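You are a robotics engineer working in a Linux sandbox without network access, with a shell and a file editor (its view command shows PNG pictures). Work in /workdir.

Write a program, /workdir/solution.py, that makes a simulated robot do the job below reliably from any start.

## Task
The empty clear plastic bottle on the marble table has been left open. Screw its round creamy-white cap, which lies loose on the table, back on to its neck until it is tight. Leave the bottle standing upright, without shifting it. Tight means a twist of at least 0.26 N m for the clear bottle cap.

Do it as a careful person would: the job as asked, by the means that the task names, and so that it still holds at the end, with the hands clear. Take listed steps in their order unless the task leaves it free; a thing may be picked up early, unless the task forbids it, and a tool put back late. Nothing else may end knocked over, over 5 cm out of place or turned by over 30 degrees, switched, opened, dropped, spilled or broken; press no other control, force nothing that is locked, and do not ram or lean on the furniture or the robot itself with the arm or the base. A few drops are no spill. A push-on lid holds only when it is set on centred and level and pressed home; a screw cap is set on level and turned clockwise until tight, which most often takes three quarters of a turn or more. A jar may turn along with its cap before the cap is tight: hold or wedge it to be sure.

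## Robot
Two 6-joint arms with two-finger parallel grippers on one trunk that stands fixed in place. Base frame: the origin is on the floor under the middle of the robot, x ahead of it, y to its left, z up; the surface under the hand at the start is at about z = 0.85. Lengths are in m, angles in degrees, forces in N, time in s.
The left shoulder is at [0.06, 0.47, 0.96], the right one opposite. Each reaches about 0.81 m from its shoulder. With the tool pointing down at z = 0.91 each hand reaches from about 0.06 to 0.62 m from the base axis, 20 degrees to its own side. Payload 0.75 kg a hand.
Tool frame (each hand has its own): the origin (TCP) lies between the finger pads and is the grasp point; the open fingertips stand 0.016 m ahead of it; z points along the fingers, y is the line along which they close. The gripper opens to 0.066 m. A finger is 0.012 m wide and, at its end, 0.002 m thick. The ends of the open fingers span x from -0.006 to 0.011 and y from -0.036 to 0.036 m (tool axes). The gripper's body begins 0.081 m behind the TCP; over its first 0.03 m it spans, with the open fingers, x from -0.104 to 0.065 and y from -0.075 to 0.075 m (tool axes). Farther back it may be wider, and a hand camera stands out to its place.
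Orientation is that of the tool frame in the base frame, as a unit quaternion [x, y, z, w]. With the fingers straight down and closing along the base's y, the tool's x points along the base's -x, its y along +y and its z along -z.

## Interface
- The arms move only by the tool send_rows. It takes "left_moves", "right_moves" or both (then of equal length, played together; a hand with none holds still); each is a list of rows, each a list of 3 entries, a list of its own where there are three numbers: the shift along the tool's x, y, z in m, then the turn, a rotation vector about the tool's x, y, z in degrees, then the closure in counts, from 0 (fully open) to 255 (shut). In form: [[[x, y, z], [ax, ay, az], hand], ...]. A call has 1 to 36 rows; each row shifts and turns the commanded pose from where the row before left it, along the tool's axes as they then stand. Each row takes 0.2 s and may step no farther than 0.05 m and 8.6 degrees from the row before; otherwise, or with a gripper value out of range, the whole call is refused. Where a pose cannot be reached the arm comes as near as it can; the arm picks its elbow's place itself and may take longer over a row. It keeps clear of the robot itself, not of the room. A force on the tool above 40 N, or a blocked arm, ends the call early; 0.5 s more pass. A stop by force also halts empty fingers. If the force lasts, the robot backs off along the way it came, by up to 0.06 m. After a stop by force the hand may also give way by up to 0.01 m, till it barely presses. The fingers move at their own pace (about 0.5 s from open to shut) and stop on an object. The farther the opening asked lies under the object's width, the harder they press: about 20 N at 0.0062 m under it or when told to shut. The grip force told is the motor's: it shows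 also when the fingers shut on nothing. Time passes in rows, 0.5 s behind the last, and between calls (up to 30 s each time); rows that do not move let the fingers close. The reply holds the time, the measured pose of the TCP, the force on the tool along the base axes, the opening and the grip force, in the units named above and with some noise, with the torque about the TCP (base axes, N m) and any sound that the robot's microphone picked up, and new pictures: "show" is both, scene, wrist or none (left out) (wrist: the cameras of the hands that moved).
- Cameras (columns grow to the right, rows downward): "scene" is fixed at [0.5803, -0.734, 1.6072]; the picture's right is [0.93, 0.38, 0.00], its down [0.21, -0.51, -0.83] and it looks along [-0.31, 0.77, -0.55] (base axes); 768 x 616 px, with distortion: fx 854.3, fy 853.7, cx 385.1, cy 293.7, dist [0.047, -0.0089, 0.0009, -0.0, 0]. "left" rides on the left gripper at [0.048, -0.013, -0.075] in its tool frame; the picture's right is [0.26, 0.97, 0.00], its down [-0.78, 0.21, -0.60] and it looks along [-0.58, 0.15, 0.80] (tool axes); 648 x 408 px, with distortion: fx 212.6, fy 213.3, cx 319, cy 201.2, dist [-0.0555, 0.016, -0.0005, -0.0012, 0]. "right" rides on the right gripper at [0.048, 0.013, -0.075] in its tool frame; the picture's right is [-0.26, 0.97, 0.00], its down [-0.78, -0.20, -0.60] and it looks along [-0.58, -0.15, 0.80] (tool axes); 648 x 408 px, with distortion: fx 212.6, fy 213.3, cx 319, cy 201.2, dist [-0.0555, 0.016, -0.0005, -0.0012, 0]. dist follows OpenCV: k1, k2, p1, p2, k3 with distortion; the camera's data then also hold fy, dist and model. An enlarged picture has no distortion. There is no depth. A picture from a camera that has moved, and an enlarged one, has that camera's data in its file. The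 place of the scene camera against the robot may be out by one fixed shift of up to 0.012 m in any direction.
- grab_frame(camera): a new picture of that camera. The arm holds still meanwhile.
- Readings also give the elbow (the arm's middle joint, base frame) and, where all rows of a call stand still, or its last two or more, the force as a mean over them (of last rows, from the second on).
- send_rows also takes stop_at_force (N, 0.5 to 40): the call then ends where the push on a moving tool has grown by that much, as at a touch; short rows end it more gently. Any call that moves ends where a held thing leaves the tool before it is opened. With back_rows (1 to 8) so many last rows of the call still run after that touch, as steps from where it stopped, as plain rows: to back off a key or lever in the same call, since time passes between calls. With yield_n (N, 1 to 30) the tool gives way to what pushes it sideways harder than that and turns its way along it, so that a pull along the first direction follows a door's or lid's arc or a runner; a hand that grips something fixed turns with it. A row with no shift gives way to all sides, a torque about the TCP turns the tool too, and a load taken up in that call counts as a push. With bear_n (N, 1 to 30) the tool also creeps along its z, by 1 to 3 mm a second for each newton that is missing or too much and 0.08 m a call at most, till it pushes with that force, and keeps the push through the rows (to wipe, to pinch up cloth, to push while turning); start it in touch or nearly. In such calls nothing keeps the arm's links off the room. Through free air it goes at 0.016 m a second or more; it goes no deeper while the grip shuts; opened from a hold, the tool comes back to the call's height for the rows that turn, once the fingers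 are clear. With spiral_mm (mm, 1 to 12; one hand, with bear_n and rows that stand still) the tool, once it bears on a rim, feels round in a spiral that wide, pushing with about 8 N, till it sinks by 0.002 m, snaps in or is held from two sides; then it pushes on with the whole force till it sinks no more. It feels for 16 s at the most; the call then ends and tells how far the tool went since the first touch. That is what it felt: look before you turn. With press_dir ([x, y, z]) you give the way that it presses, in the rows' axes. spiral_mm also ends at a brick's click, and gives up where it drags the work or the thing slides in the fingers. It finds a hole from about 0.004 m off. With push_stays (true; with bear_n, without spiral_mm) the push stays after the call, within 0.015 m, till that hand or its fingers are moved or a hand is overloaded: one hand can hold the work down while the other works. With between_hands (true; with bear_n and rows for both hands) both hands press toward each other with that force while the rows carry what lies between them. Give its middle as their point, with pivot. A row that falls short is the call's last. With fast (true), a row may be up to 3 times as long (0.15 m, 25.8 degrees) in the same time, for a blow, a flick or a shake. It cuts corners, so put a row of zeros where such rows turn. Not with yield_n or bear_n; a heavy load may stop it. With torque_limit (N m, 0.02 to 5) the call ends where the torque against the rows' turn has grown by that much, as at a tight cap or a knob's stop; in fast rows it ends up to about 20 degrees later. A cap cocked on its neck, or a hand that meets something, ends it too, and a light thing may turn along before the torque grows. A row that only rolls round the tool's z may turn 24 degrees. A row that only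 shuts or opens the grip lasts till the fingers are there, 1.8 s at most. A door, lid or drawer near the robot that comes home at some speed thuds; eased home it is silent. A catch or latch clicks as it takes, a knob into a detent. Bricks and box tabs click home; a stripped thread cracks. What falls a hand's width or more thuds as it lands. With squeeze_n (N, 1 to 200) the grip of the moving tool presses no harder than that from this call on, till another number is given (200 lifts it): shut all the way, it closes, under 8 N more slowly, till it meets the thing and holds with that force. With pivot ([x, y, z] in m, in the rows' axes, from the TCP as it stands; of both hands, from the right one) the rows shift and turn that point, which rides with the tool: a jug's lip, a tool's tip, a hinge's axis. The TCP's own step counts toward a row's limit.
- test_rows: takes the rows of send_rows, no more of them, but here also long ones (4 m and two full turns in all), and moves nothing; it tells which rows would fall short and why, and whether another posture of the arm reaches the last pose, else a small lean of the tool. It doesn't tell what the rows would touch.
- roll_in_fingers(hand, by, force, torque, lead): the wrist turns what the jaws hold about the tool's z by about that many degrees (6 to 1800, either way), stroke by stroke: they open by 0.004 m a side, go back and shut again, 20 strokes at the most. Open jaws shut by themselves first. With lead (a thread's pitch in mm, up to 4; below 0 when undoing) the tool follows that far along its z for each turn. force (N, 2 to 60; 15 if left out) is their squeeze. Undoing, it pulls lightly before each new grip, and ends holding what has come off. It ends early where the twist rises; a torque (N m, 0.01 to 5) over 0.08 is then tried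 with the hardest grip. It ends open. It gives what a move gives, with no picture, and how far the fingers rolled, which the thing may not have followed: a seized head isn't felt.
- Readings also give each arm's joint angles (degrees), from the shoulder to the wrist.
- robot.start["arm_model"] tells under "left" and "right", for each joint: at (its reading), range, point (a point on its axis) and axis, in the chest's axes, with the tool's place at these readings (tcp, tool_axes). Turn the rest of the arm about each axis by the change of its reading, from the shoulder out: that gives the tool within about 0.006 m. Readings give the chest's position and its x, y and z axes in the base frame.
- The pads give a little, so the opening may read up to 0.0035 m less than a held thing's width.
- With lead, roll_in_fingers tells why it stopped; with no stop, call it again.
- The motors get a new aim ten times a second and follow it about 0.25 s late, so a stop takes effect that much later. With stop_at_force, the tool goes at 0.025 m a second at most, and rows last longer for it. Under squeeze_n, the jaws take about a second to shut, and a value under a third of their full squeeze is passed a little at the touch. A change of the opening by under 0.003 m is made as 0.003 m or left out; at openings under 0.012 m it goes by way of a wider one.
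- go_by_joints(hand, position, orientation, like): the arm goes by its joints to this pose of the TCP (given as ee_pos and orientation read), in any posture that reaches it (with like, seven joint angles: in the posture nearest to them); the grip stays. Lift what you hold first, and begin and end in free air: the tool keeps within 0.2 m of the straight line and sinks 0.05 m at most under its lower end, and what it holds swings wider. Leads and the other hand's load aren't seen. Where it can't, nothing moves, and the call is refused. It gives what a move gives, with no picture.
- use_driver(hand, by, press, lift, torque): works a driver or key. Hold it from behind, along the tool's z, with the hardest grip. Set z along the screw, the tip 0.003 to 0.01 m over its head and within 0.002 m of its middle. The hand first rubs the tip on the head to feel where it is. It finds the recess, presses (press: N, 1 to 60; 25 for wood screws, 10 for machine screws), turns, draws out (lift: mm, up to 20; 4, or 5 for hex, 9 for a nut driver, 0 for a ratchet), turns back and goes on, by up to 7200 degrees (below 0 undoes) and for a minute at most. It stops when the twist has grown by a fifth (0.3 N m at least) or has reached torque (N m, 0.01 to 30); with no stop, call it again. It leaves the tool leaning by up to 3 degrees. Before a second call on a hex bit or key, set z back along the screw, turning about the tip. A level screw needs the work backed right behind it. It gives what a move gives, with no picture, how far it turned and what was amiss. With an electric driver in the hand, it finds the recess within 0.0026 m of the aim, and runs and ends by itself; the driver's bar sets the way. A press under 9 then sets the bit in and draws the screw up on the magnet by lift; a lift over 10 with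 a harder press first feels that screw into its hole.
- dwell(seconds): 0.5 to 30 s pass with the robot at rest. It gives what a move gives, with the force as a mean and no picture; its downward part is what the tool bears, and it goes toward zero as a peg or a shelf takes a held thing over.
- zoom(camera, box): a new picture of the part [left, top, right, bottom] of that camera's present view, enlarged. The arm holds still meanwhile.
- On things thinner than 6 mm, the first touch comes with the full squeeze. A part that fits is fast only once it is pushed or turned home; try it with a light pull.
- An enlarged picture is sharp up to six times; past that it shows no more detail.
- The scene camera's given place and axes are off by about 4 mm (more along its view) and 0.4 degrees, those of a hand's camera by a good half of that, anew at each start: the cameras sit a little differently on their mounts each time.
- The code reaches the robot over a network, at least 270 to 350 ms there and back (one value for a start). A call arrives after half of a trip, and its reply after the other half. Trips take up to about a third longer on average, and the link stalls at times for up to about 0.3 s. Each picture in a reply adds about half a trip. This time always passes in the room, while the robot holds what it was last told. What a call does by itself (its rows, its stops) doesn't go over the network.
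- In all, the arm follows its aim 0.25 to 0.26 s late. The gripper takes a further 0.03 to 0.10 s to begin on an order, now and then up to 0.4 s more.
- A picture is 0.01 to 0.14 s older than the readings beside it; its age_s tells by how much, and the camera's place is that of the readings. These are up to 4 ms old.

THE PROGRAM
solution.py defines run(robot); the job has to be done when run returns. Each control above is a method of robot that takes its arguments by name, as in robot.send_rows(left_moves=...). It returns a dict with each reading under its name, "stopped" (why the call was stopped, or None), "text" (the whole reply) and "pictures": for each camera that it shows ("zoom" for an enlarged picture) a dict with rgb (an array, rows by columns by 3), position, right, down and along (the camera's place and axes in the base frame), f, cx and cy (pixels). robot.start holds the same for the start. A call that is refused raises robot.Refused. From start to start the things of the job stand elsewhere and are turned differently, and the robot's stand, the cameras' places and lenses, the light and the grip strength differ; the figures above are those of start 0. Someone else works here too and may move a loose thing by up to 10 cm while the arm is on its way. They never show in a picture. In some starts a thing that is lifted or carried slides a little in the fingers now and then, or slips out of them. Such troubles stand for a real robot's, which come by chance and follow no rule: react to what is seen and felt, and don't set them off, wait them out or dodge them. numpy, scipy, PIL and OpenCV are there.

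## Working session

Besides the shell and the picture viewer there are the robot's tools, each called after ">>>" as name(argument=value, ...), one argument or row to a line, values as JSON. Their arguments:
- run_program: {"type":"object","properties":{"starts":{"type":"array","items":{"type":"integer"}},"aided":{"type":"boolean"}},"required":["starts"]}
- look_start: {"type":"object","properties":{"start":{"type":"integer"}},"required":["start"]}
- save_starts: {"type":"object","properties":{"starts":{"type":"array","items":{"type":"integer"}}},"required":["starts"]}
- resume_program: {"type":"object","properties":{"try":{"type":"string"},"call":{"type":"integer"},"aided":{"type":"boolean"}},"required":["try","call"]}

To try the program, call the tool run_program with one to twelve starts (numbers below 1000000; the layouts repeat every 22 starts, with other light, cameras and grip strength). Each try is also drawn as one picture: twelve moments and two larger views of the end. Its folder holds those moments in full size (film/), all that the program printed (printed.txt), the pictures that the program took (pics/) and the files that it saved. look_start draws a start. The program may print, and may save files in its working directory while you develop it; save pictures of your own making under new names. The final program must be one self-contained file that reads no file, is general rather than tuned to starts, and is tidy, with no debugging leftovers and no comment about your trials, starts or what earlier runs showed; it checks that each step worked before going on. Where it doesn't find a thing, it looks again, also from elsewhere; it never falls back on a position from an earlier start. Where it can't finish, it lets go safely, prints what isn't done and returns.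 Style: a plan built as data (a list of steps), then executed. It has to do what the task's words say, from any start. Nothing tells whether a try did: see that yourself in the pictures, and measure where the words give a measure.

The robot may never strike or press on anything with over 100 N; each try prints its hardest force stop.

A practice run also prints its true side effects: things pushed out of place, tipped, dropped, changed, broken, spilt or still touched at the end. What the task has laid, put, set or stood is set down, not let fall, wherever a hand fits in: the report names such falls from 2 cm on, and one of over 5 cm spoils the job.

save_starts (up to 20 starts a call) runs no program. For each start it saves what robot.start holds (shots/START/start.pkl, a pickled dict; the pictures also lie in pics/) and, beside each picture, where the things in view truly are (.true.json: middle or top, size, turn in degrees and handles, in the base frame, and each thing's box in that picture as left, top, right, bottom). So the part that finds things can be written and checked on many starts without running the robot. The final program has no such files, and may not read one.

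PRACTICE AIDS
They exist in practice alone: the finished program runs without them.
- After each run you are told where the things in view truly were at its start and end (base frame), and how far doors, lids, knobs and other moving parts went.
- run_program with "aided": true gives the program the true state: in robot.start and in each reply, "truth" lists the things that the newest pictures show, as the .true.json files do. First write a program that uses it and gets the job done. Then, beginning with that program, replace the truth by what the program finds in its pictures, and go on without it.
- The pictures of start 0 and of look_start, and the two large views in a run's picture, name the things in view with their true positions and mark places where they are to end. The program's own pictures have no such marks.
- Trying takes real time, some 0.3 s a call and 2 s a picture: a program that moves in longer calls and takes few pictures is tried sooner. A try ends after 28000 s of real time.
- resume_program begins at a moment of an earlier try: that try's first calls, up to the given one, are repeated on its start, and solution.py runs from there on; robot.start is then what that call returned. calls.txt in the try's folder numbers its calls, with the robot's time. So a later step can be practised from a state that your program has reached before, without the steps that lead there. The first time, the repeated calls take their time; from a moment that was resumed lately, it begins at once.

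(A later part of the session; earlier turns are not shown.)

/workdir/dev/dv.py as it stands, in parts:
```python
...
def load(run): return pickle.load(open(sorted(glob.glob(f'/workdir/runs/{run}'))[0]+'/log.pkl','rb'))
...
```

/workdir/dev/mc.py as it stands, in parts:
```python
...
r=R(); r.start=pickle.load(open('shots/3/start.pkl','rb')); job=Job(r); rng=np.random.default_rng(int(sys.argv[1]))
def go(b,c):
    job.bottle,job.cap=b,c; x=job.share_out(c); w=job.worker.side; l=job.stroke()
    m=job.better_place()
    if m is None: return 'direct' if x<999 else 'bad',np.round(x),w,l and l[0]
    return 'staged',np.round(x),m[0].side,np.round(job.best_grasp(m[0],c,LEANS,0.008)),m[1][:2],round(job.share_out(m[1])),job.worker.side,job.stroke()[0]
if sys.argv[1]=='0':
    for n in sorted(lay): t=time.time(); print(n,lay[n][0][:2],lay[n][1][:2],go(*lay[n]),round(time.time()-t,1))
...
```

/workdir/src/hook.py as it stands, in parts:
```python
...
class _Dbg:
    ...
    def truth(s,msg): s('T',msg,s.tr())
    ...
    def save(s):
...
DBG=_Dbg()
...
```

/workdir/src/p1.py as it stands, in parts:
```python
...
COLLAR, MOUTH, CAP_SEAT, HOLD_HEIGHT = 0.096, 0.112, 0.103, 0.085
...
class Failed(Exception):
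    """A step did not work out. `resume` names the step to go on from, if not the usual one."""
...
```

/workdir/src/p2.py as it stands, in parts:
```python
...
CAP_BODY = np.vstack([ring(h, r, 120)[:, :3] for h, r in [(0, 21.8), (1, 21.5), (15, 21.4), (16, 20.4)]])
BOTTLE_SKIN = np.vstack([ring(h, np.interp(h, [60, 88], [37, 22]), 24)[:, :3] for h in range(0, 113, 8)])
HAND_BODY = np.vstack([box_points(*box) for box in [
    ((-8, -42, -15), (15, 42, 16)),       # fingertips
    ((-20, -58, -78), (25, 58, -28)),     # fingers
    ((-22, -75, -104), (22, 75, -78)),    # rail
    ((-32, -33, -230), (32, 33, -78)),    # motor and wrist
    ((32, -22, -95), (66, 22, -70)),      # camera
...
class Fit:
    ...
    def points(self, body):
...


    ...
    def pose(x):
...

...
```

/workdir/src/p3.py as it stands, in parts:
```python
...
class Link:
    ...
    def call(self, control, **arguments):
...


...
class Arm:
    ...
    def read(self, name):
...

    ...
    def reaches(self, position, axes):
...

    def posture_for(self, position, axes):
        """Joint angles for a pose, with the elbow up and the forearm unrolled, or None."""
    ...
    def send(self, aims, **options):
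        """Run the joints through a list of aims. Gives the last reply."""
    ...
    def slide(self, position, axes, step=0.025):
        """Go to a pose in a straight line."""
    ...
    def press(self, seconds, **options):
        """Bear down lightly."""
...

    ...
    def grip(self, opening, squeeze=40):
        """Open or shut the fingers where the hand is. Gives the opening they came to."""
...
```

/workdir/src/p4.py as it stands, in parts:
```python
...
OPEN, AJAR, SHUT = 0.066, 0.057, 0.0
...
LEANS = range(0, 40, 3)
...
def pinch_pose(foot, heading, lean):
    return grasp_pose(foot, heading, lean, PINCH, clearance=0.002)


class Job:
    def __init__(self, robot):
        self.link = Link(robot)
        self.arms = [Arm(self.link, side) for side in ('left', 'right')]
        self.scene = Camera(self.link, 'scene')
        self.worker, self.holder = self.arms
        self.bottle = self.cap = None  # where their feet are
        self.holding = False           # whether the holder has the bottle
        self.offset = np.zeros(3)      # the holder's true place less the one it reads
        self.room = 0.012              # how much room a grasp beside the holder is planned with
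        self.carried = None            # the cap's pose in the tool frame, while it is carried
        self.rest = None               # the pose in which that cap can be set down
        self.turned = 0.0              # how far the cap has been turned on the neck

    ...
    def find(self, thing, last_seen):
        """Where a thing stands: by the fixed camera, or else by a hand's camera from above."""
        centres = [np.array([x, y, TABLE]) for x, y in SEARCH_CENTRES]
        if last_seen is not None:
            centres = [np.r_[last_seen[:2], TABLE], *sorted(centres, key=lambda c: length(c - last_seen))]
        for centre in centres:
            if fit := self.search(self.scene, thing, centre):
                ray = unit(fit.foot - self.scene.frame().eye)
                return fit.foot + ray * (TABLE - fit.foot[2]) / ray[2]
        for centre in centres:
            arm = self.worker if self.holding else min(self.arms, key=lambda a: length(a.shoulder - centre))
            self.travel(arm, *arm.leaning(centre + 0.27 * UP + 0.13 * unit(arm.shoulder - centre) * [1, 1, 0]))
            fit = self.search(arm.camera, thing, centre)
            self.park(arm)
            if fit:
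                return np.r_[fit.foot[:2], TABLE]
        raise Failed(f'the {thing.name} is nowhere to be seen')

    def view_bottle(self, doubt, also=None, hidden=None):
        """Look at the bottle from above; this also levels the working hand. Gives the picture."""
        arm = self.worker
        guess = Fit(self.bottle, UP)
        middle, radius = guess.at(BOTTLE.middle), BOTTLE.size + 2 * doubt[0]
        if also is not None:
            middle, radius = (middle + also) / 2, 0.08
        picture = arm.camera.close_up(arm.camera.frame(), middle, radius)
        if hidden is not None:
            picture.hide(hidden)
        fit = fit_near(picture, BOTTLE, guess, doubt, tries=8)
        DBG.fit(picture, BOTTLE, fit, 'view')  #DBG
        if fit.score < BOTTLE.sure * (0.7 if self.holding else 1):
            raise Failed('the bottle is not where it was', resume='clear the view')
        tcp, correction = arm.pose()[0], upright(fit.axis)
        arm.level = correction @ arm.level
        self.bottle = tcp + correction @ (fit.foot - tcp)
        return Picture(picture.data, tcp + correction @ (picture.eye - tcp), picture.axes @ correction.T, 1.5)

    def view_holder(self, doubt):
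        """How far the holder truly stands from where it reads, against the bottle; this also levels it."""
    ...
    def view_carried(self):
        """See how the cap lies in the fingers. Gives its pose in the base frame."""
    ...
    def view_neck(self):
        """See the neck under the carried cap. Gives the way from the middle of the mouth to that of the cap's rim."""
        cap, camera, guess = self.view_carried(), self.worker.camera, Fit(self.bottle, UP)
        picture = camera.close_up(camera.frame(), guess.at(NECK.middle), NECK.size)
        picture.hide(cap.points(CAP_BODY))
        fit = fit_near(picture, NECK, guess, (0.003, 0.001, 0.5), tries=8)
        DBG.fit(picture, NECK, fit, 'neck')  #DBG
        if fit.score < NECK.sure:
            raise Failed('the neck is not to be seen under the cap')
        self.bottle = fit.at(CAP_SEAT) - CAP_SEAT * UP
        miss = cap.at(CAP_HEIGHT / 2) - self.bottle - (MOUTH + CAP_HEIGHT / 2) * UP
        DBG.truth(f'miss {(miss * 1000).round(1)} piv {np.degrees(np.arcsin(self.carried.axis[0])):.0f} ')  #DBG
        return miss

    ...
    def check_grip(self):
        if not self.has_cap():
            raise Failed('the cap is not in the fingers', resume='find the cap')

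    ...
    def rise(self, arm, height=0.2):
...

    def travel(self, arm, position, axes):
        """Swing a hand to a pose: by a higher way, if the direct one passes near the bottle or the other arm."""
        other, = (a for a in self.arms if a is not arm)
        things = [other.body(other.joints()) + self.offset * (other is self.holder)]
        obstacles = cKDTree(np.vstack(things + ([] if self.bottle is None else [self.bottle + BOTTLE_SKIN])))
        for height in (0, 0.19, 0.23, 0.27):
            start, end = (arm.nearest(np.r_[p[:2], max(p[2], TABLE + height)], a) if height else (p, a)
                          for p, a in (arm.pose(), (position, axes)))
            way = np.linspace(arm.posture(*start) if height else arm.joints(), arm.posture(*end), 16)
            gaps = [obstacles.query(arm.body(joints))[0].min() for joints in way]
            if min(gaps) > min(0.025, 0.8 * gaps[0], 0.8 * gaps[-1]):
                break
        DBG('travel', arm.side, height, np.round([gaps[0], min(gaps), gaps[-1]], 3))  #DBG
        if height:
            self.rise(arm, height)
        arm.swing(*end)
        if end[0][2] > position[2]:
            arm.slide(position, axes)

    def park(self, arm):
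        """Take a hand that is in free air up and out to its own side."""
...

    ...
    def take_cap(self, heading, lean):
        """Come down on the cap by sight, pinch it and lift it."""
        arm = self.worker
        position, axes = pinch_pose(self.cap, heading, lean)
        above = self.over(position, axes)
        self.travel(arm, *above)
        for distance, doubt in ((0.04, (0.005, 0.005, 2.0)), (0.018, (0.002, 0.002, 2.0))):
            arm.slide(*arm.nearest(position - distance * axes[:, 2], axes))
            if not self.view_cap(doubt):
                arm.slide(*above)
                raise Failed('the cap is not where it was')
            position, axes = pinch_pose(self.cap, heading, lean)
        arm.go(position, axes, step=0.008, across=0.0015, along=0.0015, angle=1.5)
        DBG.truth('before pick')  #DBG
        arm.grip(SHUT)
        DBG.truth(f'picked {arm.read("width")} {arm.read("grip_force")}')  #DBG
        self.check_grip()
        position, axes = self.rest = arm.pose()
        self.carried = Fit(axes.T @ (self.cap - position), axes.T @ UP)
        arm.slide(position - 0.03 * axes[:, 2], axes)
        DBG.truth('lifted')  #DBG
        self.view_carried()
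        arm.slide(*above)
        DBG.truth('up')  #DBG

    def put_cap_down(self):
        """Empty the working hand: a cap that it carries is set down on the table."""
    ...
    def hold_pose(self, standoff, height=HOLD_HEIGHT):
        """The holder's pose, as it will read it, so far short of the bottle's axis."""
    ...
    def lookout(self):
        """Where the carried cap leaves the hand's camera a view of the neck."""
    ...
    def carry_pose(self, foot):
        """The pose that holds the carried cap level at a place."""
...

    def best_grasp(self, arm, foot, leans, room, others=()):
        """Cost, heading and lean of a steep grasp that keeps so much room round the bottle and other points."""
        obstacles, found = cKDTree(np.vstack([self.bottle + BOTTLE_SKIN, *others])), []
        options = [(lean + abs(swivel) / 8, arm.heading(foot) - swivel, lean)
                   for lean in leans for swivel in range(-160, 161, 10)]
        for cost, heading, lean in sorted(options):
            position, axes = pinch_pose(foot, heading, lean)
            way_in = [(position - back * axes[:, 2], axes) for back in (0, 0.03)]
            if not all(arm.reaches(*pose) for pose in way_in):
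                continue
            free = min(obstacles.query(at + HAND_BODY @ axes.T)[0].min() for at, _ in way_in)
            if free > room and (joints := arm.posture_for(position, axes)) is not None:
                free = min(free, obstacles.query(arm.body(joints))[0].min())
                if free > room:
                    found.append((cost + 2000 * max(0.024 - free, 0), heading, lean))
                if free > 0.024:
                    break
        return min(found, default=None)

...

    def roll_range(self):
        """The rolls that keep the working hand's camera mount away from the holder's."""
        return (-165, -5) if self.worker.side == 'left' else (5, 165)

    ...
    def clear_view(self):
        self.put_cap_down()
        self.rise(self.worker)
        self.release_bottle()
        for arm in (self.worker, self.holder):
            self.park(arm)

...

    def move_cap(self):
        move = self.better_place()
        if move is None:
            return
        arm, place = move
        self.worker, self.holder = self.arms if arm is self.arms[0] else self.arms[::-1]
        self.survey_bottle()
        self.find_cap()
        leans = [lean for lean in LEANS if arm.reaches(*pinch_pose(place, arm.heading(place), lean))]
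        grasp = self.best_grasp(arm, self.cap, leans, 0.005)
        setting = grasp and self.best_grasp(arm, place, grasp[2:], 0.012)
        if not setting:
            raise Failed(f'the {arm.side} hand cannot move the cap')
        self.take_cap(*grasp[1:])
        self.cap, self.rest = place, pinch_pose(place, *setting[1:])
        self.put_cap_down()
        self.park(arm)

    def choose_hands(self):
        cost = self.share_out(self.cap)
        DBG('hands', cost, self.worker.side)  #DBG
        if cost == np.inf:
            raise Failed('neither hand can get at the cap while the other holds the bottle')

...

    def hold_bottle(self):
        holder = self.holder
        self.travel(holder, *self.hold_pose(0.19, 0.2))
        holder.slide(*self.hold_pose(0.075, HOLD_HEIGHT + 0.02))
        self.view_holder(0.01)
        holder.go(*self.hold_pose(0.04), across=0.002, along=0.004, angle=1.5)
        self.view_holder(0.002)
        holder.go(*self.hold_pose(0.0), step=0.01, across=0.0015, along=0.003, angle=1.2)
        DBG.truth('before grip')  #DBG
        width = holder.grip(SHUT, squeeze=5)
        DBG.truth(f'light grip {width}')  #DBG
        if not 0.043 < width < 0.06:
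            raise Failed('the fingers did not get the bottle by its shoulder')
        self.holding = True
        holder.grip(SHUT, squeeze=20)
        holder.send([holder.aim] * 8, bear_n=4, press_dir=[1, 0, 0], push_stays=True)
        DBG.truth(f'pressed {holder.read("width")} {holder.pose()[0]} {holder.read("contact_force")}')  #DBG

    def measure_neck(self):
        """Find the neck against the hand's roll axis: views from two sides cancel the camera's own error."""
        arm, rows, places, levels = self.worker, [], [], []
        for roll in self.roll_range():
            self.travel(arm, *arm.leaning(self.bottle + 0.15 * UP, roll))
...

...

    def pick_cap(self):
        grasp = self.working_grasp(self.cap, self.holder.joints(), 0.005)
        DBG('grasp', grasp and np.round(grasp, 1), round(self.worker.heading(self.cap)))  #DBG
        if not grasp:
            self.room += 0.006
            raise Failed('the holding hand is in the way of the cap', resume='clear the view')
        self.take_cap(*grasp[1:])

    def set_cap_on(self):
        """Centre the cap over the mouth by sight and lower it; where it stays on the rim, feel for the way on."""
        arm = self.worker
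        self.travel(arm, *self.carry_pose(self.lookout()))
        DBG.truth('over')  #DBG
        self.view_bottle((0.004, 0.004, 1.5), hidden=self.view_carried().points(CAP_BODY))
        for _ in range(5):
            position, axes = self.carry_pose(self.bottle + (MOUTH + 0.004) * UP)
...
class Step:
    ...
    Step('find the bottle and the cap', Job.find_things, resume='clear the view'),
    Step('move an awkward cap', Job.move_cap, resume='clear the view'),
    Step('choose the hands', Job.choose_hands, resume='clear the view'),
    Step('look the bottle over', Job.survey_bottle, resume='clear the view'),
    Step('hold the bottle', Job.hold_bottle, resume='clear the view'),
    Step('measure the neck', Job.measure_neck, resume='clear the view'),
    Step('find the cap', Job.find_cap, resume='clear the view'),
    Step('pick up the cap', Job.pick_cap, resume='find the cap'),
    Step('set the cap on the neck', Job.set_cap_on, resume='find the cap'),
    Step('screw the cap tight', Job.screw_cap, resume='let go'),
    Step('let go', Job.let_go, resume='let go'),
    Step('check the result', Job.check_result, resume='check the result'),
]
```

View /workdir/runs/026_start18/film.png

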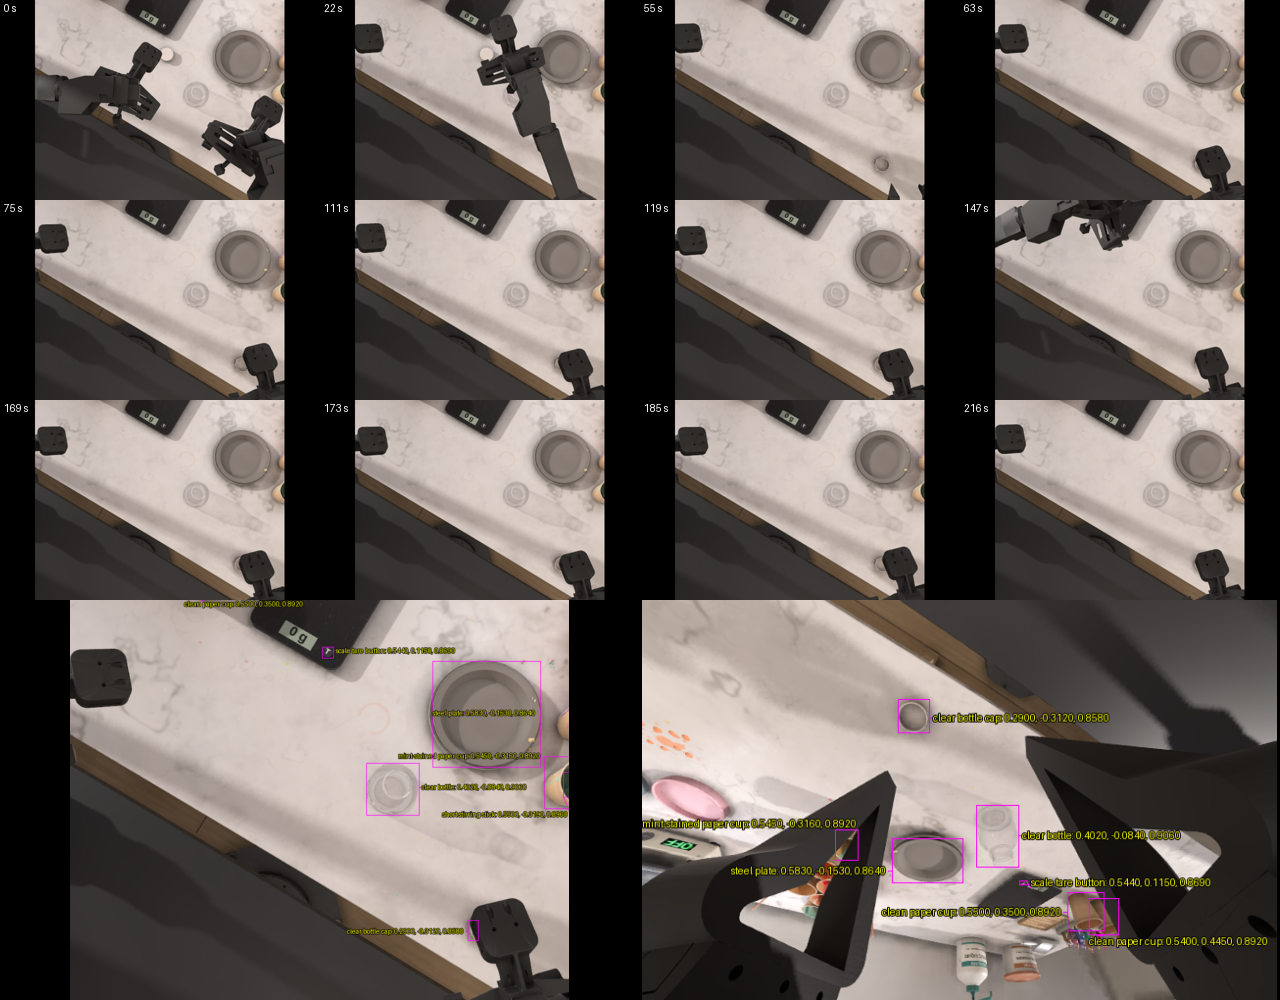

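```bash
cd /workdir; python - <<'E'
import pickle,numpy as np
L=pickle.load(open('runs/026_start18/log.pkl','rb'))
for i in range(34,43):
    e=L[i]; r=e['state']; print(i,e['name'],r['time_s'],r['right_width'],r['right_grip_force'],r['right_ee_pos'],len(e['kw'].get('right_moves',[])),e['truth']['clear bottle cap']['centre'],e['truth']['clear bottle cap']['tilt'])
print(L[41]['reply']['text'])
E
cat > src/x2.py <<'E'
def run(robot):
    job=Job(robot) if 'arm_model' in robot.start else None
    d=_pk.load(open('/workdir/runs/026_start18/log.pkl','rb'))
    class R: pass
    r=R(); r.start={**d[0]['reply'],**robot.start}
    for n in ('send_rows','grab_frame','zoom','dwell','go_by_joints'): setattr(r,n,getattr(robot,n))
    job=Job(r); arm=job.worker=job.arms[1]; arm.closure=255
    job.carried=Fit(np.array([0.0033,0.0009,0.0152])+0.008*np.array([0.477,0,0.879]),np.array([-0.477,0,-0.879]))
    try:
        for k in range(4):
            job.view_carried(); job.link.call('dwell',seconds=5); DBG.truth('still')
        p,A=arm.pose()
        for k in range(8):
            arm.slide(p+[0,-0.08*(1-k%2),0],A,step=0.04); job.view_carried(); DBG.truth('moved')
    except Failed as e: DBG('FAILED',e); print('FAILED',e)
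    finally: DBG.save()
E
dev/mk x2
```

```text
34 send_rows 39.0 0.0659 0.1 [0.4617, 0.0702, 0.8761] 2 [0.47, 0.06, 0.858] 0
35 send_rows 40.6 0.0421 27.2 [0.4623, 0.0704, 0.8764] 1 [0.469, 0.061, 0.858] 0
36 send_rows 42.0 0.0421 26.9 [0.4516, 0.0599, 0.8981] 3 [0.458, 0.051, 0.88] 0
37 grab_frame 42.0 0.0421 26.9 [0.4516, 0.0599, 0.8981] 0 [0.458, 0.051, 0.88] 0
38 zoom 42.0 0.0421 26.9 [0.4516, 0.0599, 0.8981] 0 [0.458, 0.051, 0.88] 0
39 send_rows 45.9 0.0421 27.0 [0.3881, 0.0148, 1.0256] 9 [0.391, 0.008, 1.006] 0
40 send_rows 49.2 0.041 25.0 [0.2537, -0.3467, 1.0491] 12 [0.25, -0.342, 1.024] 2
41 send_rows 51.2 0.0 20.9 [0.2814, -0.3384, 0.9973] 11 [0.29, -0.312, 0.858] 180
42 send_rows 52.8 0.0659 0.1 [0.2808, -0.3401, 0.9904] 1 [0.29, -0.312, 0.858] 180
time_s: 51.2
left_ee_pos: [0.2381, 0.2853, 1.1235]
left_orientation: [0.39, 0.921, -0.007, 0.008]
left_contact_force: [2.4, -3.3, 3.4]
left_wrist_torque: [0.17, 0.12, 0.02]
left_width: 0.0659
left_grip_force: 0.0
left_joint angles: [45.7, -19.1, 0.0, 97.5, 0.4, 100.3, -0.2]
left_elbow: [0.0309, 0.5, 1.2631]
right_ee_pos: [0.2814, -0.3384, 0.9973]
right_orientation: [-0.281, 0.918, 0.022, 0.28]
right_contact_force: [-1.4, -2.0, -4.2]
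right_wrist_torque: [0.28, -0.3, 0.09]
right_width: 0.0
right_grip_force: 20.9
right_joint angles: [37.2, -38.6, 0.0, 141.4, -11.7, 46.2, 8.9]
right_elbow: [-0.052, -0.5549, 1.2319]
right joints allow a turn about the tool's z of: [160.0, -180.0]
chest position: [0.0002, -0.0001, 0.9602]
chest axes: [[1.0, 0.0, 0.0], [0.0, 1.0, 0.0], [0.0, 0.0, 1.0]]
heard: thud
stopped in row 4 (right hand): the held thing left the tool; the commanded pose is now the measured one
1259 solution.py
```

>>> resume_program(
  try="026_start18",
  call=39,
  aided=true,
)

```text
start 18: the program ran to its end; ended at 89 s after 25 calls; force stops 0; side effects: clear bottle/cap on the floor; picture: runs/027_start18/film.png
truly, at the start (base frame, m): clear bottle middle [0.402, -0.084, 0.906], turned 37.0 degrees; clear bottle cap middle [0.47, 0.06, 0.858], turned -90.0 degrees; scale tare button middle [0.544, 0.115, 0.869], slid to -0.0 (shut 0.0, open 0.002); short stirring stick middle [0.55, -0.319, 0.896], turned -3.0 degrees; mint-stained paper cup middle [0.545, -0.316, 0.892], turned -90.0 degrees; steel plate middle [0.583, -0.153, 0.864], turned -90.0 degrees; steel plate middle [0.583, -0.152, 0.86], turned -90.0 degrees; scale middle [0.63, 0.17, 0.859], turned -90.0 degrees; purple-stained paper cup middle [0.643, -0.283, 0.892], turned -90.0 degrees; clean paper cup middle [0.55, 0.35, 0.892], turned -80.0 degrees; orange-stained paper cup middle [0.637, -0.356, 0.892], turned -90.0 degrees
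truly, at the end (base frame, m): clear bottle middle [0.402, -0.085, 0.906], turned 37.0 degrees; steel plate middle [0.583, -0.153, 0.864], turned -90.0 degrees; steel plate middle [0.583, -0.152, 0.86], turned -90.0 degrees; scale tare button middle [0.544, 0.115, 0.869], slid to -0.0 (shut 0.0, open 0.002); short stirring stick middle [0.55, -0.319, 0.896], turned -3.0 degrees; mint-stained paper cup middle [0.545, -0.316, 0.892], turned -90.0 degrees; purple-stained paper cup middle [0.643, -0.283, 0.892], turned -90.0 degrees; scale middle [0.63, 0.17, 0.859], turned -90.0 degrees; clean paper cup middle [0.55, 0.35, 0.892], turned -80.0 degrees; pink-smeared stirring stick middle [0.726, -0.25, 0.913], turned 161.0 degrees; orange-stained paper cup middle [0.637, -0.356, 0.892], turned -90.0 degrees; clean paper cup middle [0.54, 0.445, 0.892], turned -125.0 degrees; marbled stirring stick middle [0.691, -0.324, 0.906], turned 157.0 degrees; two-tone paper cup middle [0.743, -0.263, 0.892], turned -90.0 degrees; mint-stained stirring stick middle [0.745, -0.278, 0.91], turned -60.0 degrees; pink-stained paper cup middle [0.703, -0.324, 0.892], turned -90.0 degrees
truly, parts that move: scale tare button slides from 0 (shut) to 2 (open) mm: -0 at the start, -0 to -0 on the way, -0 at the end
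FAILED the right hand was stopped on its way
```

```bash
cd /workdir; dev/lg 027 | grep -v "fit cap" | cut -c1-200
```

```text
runs/027_start18
[3] carried [0.0041 0.001 0.0144] [-29.5292 -0.2472]
[4] T still tle[0.402, -0.084, 0.906] y37.0 t0 cap[0.39, 0.007, 1.007] y-90.0 t0
[6] carried [0.0039 0.001 0.0145] [-29.5897 -0.7102]
[7] T still tle[0.402, -0.084, 0.906] y37.0 t0 cap[0.39, 0.007, 1.008] y-90.0 t0
[9] carried [0.0039 0.0011 0.0145] [-29.4465 -0.7285]
[10] T still tle[0.402, -0.084, 0.906] y37.0 t0 cap[0.389, 0.007, 1.009] y-90.0 t0
[12] carried [0.0036 0.001 0.0141] [-29.2328 -0.2424]
[13] T still tle[0.402, -0.084, 0.906] y37.0 t0 cap[0.389, 0.006, 1.01] y-90.0 t0
[16] carried [0.0072 0.0007 0.0197] [-29.6345 1.0146]
[16] T moved tle[0.402, -0.084, 0.906] y37.0 t0 cap[0.385, -0.075, 1.017] y-97.0 t1
[19] carried [0.0069 0.0009 0.0198] [-28.7809 0.1566]
[19] T moved tle[0.402, -0.084, 0.906] y37.0 t0 cap[0.391, 0.007, 1.008] y-96.0 t1
[22] carried [0.0073 0.0008 0.0198] [-29.2691 1.0961]
[22] T moved tle[0.402, -0.084, 0.906] y37.0 t0 cap[0.386, -0.076, 0.999] y-97.0 t1
[25] carried [0.0068 0.001 0.0199] [-29.1994 1.5155]
[25] T moved tle[0.402, -0.084, 0.906] y37.0 t0 cap[0.389, 0.007, 1.007] y-96.0 t1
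[26] # send_rows stopped in row 5 (right hand): the held thing left the tool; the commanded pose is now the measured one []
[26] FAILED the right hand was stopped on its way
```

```bash
cd /workdir; cp src/p4.py dev/p4_staged.py; python - <<'E'
s=open('src/p4.py').read()
def rep(a,b,new):
    global s
    i=s.index(a); j=s.index(b,i); s=s[:i]+new+s[j:]
rep('    def best_grasp','    def roll_range','''    def best_grasp(self, arm, foot, leans, room):
        """Cost, heading and lean of a steep grasp that keeps so much room round the bottle, or None."""
        bottle, found = cKDTree(self.bottle + BOTTLE_SKIN), []
        options = [(lean + abs(swivel) / 8, arm.heading(foot) - swivel, lean)
                   for lean in leans for swivel in range(-160, 161, 10)]
        for cost, heading, lean in sorted(options):
            position, axes = pinch_pose(foot, heading, lean)
            way_in = [position - back * axes[:, 2] for back in (0, 0.03)]
            if all(arm.reaches(at, axes) for at in way_in):
                free = min(bottle.query(at + HAND_BODY @ axes.T)[0].min() for at in way_in)
                if free > room and arm.posture_for(position, axes) is not None:
                    found.append((cost + 2000 * max(0.024 - free, 0), heading, lean))
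                    if free > 0.024:
                        break
        return min(found, default=None)

    def working_grasp(self, foot, room):
        """The best grasp in which the working hand also reaches over the bottle."""
        arm = self.worker
        leans = [lean for lean in LEANS if arm.reaches(*pinch_pose(self.lookout(), arm.heading(self.bottle), lean))]
        return self.best_grasp(arm, foot, leans, room)

    def share_out(self, foot):
        """Give a cap that lies there to the hand that has to lean less. Gives the cost, infinite if neither will do."""
        self.offset, choices = np.zeros(3), []
        for self.worker, self.holder in (self.arms, self.arms[::-1]):
            stroke, grasp = self.stroke(), self.working_grasp(foot, 0.008)
            if stroke and grasp and self.holder.posture_for(*self.hold_pose(0.0)) is not None:
                choices.append((grasp[0] + 1.5 * stroke[0] + 10 * bool(stroke[0]), self.worker, self.holder))
        cost, self.worker, self.holder = min(choices, key=lambda choice: choice[0], default=(np.inf, *self.arms))
        return cost

''')
rep('    def move_cap','    def choose_hands','')
s=s.replace("    Step('move an awkward cap', Job.move_cap, resume='clear the view'),\n","")
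s=s.replace("        self.room = 0.012              # how much room a grasp beside the holder is planned with\n","        self.hold = None               # the holder's poses on its way to the bottle\n")
s=s.replace("PINCH, clearance=0.002)","PINCH, clearance=0.006)")
s=s.replace("""        arm.go(position, axes, step=0.008, across=0.0015, along=0.0015, angle=1.5)
""","""        arm.go(position, axes, step=0.008, across=0.0015, along=0.003, angle=1.5)
        arm.press(seconds=1.6)
""")
s=s.replace("""        self.view_carried()
        arm.slide(*above)
        DBG.truth('up')  #DBG
""","""        self.view_carried()
""")
rep('    def hold_bottle','    def measure_neck','''    def line_up_holder(self):
        """Bring the holder up to the bottle by sight, note its way there, and take it out of the way again."""
        holder = self.holder
        self.travel(holder, *self.hold_pose(0.19, 0.2))
        holder.slide(*self.hold_pose(0.075, HOLD_HEIGHT + 0.02))
        self.view_holder(0.01)
        holder.go(*self.hold_pose(0.04), across=0.002, along=0.004, angle=1.5)
        self.view_holder(0.002)
        self.hold = [self.hold_pose(0.19, 0.2), self.hold_pose(0.075, HOLD_HEIGHT + 0.02), self.hold_pose(0.04),
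                     self.hold_pose(0.0)]
        holder.slide(*self.hold[1])
        holder.slide(*self.hold[0])
        self.park(holder)

    def hold_bottle(self):
        holder, (far, near, close, there) = self.holder, self.hold
        self.travel(holder, *far)
        holder.slide(*near)
        holder.go(*close, across=0.002, along=0.004, angle=1.5)
        self.view_bottle((0.004, 0.004, 1.5), hidden=self.view_carried().points(CAP_BODY))
        holder.go(*there, step=0.01, across=0.0015, along=0.003, angle=1.2)
        DBG.truth('before grip')  #DBG
        width = holder.grip(SHUT, squeeze=5)
        DBG.truth(f'light grip {width}')  #DBG
        if not 0.043 < width < 0.06:
            raise Failed('the fingers did not get the bottle by its shoulder')
        holder.grip(SHUT, squeeze=20)
        holder.send([holder.aim] * 8, bear_n=4, press_dir=[1, 0, 0], push_stays=True)
        DBG.truth(f'pressed {holder.read("width")} {holder.pose()[0]} {holder.read("contact_force")}')  #DBG

''')
rep('    def pick_cap','    def set_cap_on','''    def pick_cap(self):
        grasp = self.working_grasp(self.cap, 0.004)
        DBG('grasp', grasp and np.round(grasp, 1), round(self.worker.heading(self.cap)))  #DBG
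        if not grasp:
            raise Failed(f'the {self.worker.side} hand cannot get at the cap', resume='clear the view')
        self.take_cap(*grasp[1:])

    def carry_cap(self):
        self.rise(self.worker, 0.14)
        DBG.truth('up')  #DBG
        self.travel(self.worker, *self.carry_pose(self.lookout()))
        DBG.truth('over')  #DBG
        self.view_bottle((0.004, 0.004, 1.5), hidden=self.view_carried().points(CAP_BODY))

''')
s=s.replace("""        self.travel(arm, *self.carry_pose(self.lookout()))
        DBG.truth('over')  #DBG
        self.view_bottle((0.004, 0.004, 1.5), hidden=self.view_carried().points(CAP_BODY))
        for _ in range(5):""","""        self.view_bottle((0.004, 0.004, 1.5), hidden=self.view_carried().points(CAP_BODY))
        for _ in range(5):""")
s=s.replace("BOTTLE.sure * (0.7 if self.holding else 1)","BOTTLE.sure * (1 if hidden is None else 0.7)")
s=s.replace("        self.holding = False           # whether the holder has the bottle\n","").replace("        self.holding = False\n","")
s=s.replace("arm = self.worker if self.holding else min(self.arms","arm = min(self.arms")
s=s.replace("for height in (0, 0.19, 0.23, 0.27):","for height in (0, 0.16, 0.19, 0.23, 0.27):").replace("min(0.025, 0.8 * gaps[0]","min(0.018, 0.8 * gaps[0]")
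rep("    Step('look the bottle over'","    Step('screw the cap tight'","""    Step('look the bottle over', Job.survey_bottle, resume='clear the view'),
    Step('measure the neck', Job.measure_neck, resume='clear the view'),
    Step('line up the holding hand', Job.line_up_holder, resume='clear the view'),
    Step('find the cap', Job.find_cap, resume='clear the view'),
    Step('pick up the cap', Job.pick_cap, resume='find the cap'),
    Step('carry the cap to the bottle', Job.carry_cap, resume='clear the view'),
    Step('hold the bottle', Job.hold_bottle, resume='clear the view'),
    Step('set the cap on the neck', Job.set_cap_on, resume='clear the view'),
""")
s=s.replace("raise Failed('the cap is not in the fingers', resume='find the cap')","raise Failed('the cap is not in the fingers', resume='clear the view')")
s=s.replace("""        self.put_cap_down()
        self.rise(arm)
        for _ in range(2):""","""        self.put_cap_down()
        for _ in range(2):""")
open('src/p4.py','w').write(s)
s=open('dev/mc.py').read()
rep('def go(','if sys.argv','''def go(b,c):
    job.bottle,job.cap=b,c; x=job.share_out(c); w=job.worker.side; l=job.stroke()
    return ('direct' if x<60 else 'bad'),float(np.round(x)),w,l and l[0],np.round(job.working_grasp(c,.008) or 0).tolist()
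''')
open('dev/mc.py','w').write(s)
E
python dev/mc.py 0 > /tmp/a & python dev/mc.py 1 200; wait; cat /tmp/a; sed -n '/def rise/,/def release_bottle/p' src/p4.py
```

```text
0 [ 0.288 -0.084] [0.5127 0.1079] 0.296 ('bad', 67.0, 'left', 20, [27.0, -39.0, 27.0])
1 [ 0.4523 -0.1161] [ 0.52 -0.04] 0.102 ('bad', inf, 'left', None, 0)
1 [ 0.4549 -0.0485] [0.47 0.11] 0.159 ('bad', 95.0, 'right', 12, [67.0, 55.0, 39.0])
1 [0.3847 0.0444] [0.47 0.01] 0.092 ('bad', 94.0, 'right', 24, [48.0, 110.0, 33.0])
1 [ 0.4044 -0.0716] [0.47 0.01] 0.105 ('bad', 102.0, 'left', 36, [38.0, -68.0, 36.0])
1 [0.4096 0.0023] [0.47 0.06] 0.083 ('bad', 62.0, 'left', 14, [32.0, -105.0, 24.0])
1 [ 0.3951 -0.0169] [0.52 0.01] 0.128 ('bad', 60.0, 'right', 8, [38.0, 86.0, 33.0])
0 [0.357 0.051] [ 0.3916 -0.0308] 0.089 ('bad', 71.0, 'right', 20, [31.0, 83.0, 27.0])
1 [0.4429 0.0233] [0.52 0.01] 0.078 ('bad', inf, 'left', 16, 0)
1 [ 0.4098 -0.0313] [0.52 0.01] 0.118 ('bad', 80.0, 'left', 24, [34.0, -75.0, 30.0])
1 [0.386  0.0193] [0.47 0.01] 0.084 ('bad', inf, 'left', 6, 0)
0 [ 0.288 -0.084] [0.5385 0.0992] 0.31 ('bad', 67.0, 'left', 20, [27.0, -38.0, 27.0])
1 [ 0.4533 -0.0874] [ 0.52 -0.04] 0.082 ('bad', inf, 'left', None, 0)
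1 [ 0.3895 -0.0297] [ 0.47 -0.04] 0.081 ('bad', inf, 'left', 20, 0)
[ 3.   15.   24.   36.5  55.45]
0 [0.27  0.092] [0.47 0.06] ('direct', 3.0, 'left', 0, [3.0, -45.0, 3.0]) 0.0
1 [ 0.268 -0.018] [ 0.47 -0.04] ('direct', 6.0, 'right', 0, [6.0, 46.0, 6.0]) 0.0
2 [ 0.288 -0.084] [0.47 0.06] ('direct', 27.0, 'right', 0, [27.0, 52.0, 27.0]) 0.0
3 [ 0.425 -0.131] [ 0.52 -0.04] ('direct', 30.0, 'right', 0, [30.0, 43.0, 15.0]) 0.3
4 [0.365 0.073] [0.47 0.06] ('direct', 8.0, 'left', 0, [8.0, -45.0, 3.0]) 0.5
5 [ 0.354 -0.072] [ 0.47 -0.04] ('direct', 6.0, 'right', 0, [6.0, 46.0, 6.0]) 0.0
6 [0.372 0.06 ] [0.52 0.01] ('direct', 21.0, 'left', 0, [21.0, -45.0, 21.0]) 0.0
7 [ 0.313 -0.14 ] [ 0.52 -0.04] ('direct', 15.0, 'right', 0, [15.0, 43.0, 15.0]) 0.0
8 [ 0.251 -0.014] [0.47 0.01] ('direct', 12.0, 'left', 0, [12.0, -48.0, 12.0]) 0.0
9 [ 0.281 -0.053] [0.47 0.06] ('direct', 27.0, 'right', 0, [27.0, 52.0, 27.0]) 0.0
10 [0.357 0.051] [0.47 0.01] ('direct', 13.0, 'left', 0, [13.0, -58.0, 12.0]) 0.0
11 [ 0.354 -0.112] [ 0.47 -0.04] ('direct', 6.0, 'right', 0, [6.0, 46.0, 6.0]) 0.0
12 [0.287 0.007] [0.47 0.06] ('direct', 3.0, 'left', 0, [3.0, -45.0, 3.0]) 0.0
13 [0.336 0.031] [0.52 0.01] ('direct', 21.0, 'left', 0, [21.0, -45.0, 21.0]) 0.0
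14 [ 0.326 -0.063] [0.52 0.01] ('direct', 24.0, 'right', 0, [24.0, 46.0, 24.0]) 0.0
15 [ 0.306 -0.032] [0.47 0.01] ('direct', 15.0, 'right', 0, [15.0, 50.0, 15.0]) 0.0
16 [ 0.402 -0.127] [0.47 0.01] ('direct', 15.0, 'right', 0, [15.0, 50.0, 15.0]) 0.0
17 [ 0.338 -0.158] [ 0.52 -0.04] ('direct', 15.0, 'right', 0, [15.0, 43.0, 15.0]) 0.0
18 [ 0.402 -0.084] [0.47 0.06] ('direct', 28.0, 'right', 0, [28.0, 42.0, 27.0]) 0.0
19 [0.302 0.01 ] [0.47 0.01] ('direct', 12.0, 'left', 0, [12.0, -48.0, 12.0]) 0.0
20 [0.395 0.004] [0.47 0.11] ('direct', 46.0, 'left', 12, [18.0, -41.0, 18.0]) 0.0
21 [ 0.412 -0.172] [ 0.52 -0.04] ('direct', 15.0, 'right', 0, [15.0, 43.0, 15.0]) 0.0
    def rise(self, arm, height=0.2):
        position, axes = arm.pose()
        if position[2] < TABLE + height - 0.01:
            arm.slide(*arm.nearest(np.r_[position[:2], TABLE + height], axes))

    def travel(self, arm, position, axes):
        """Swing a hand to a pose: by a higher way, if the direct one passes near the bottle or the other arm."""
        other, = (a for a in self.arms if a is not arm)
        things = [other.body(other.joints()) + self.offset * (other is self.holder)]
        obstacles = cKDTree(np.vstack(things + ([] if self.bottle is None else [self.bottle + BOTTLE_SKIN])))
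        for height in (0, 0.16, 0.19, 0.23, 0.27):
            start, end = (arm.nearest(np.r_[p[:2], max(p[2], TABLE + height)], a) if height else (p, a)
                          for p, a in (arm.pose(), (position, axes)))
            way = np.linspace(arm.posture(*start) if height else arm.joints(), arm.posture(*end), 16)
            gaps = [obstacles.query(arm.body(joints))[0].min() for joints in way]
            if min(gaps) > min(0.018, 0.8 * gaps[0], 0.8 * gaps[-1]):
                break
        DBG('travel', arm.side, height, np.round([gaps[0], min(gaps), gaps[-1]], 3))  #DBG
        if height:
            self.rise(arm, height)
        arm.swing(*end)
        if end[0][2] > position[2]:
            arm.slide(position, axes)

    def park(self, arm):
        """Take a hand that is in free air up and out to its own side."""
        self.rise(arm)
        self.travel(arm, *arm.leaning(np.array([0.24, 0.6 * arm.shoulder[1], TABLE + 0.27])))

    def release_bottle(self):
```

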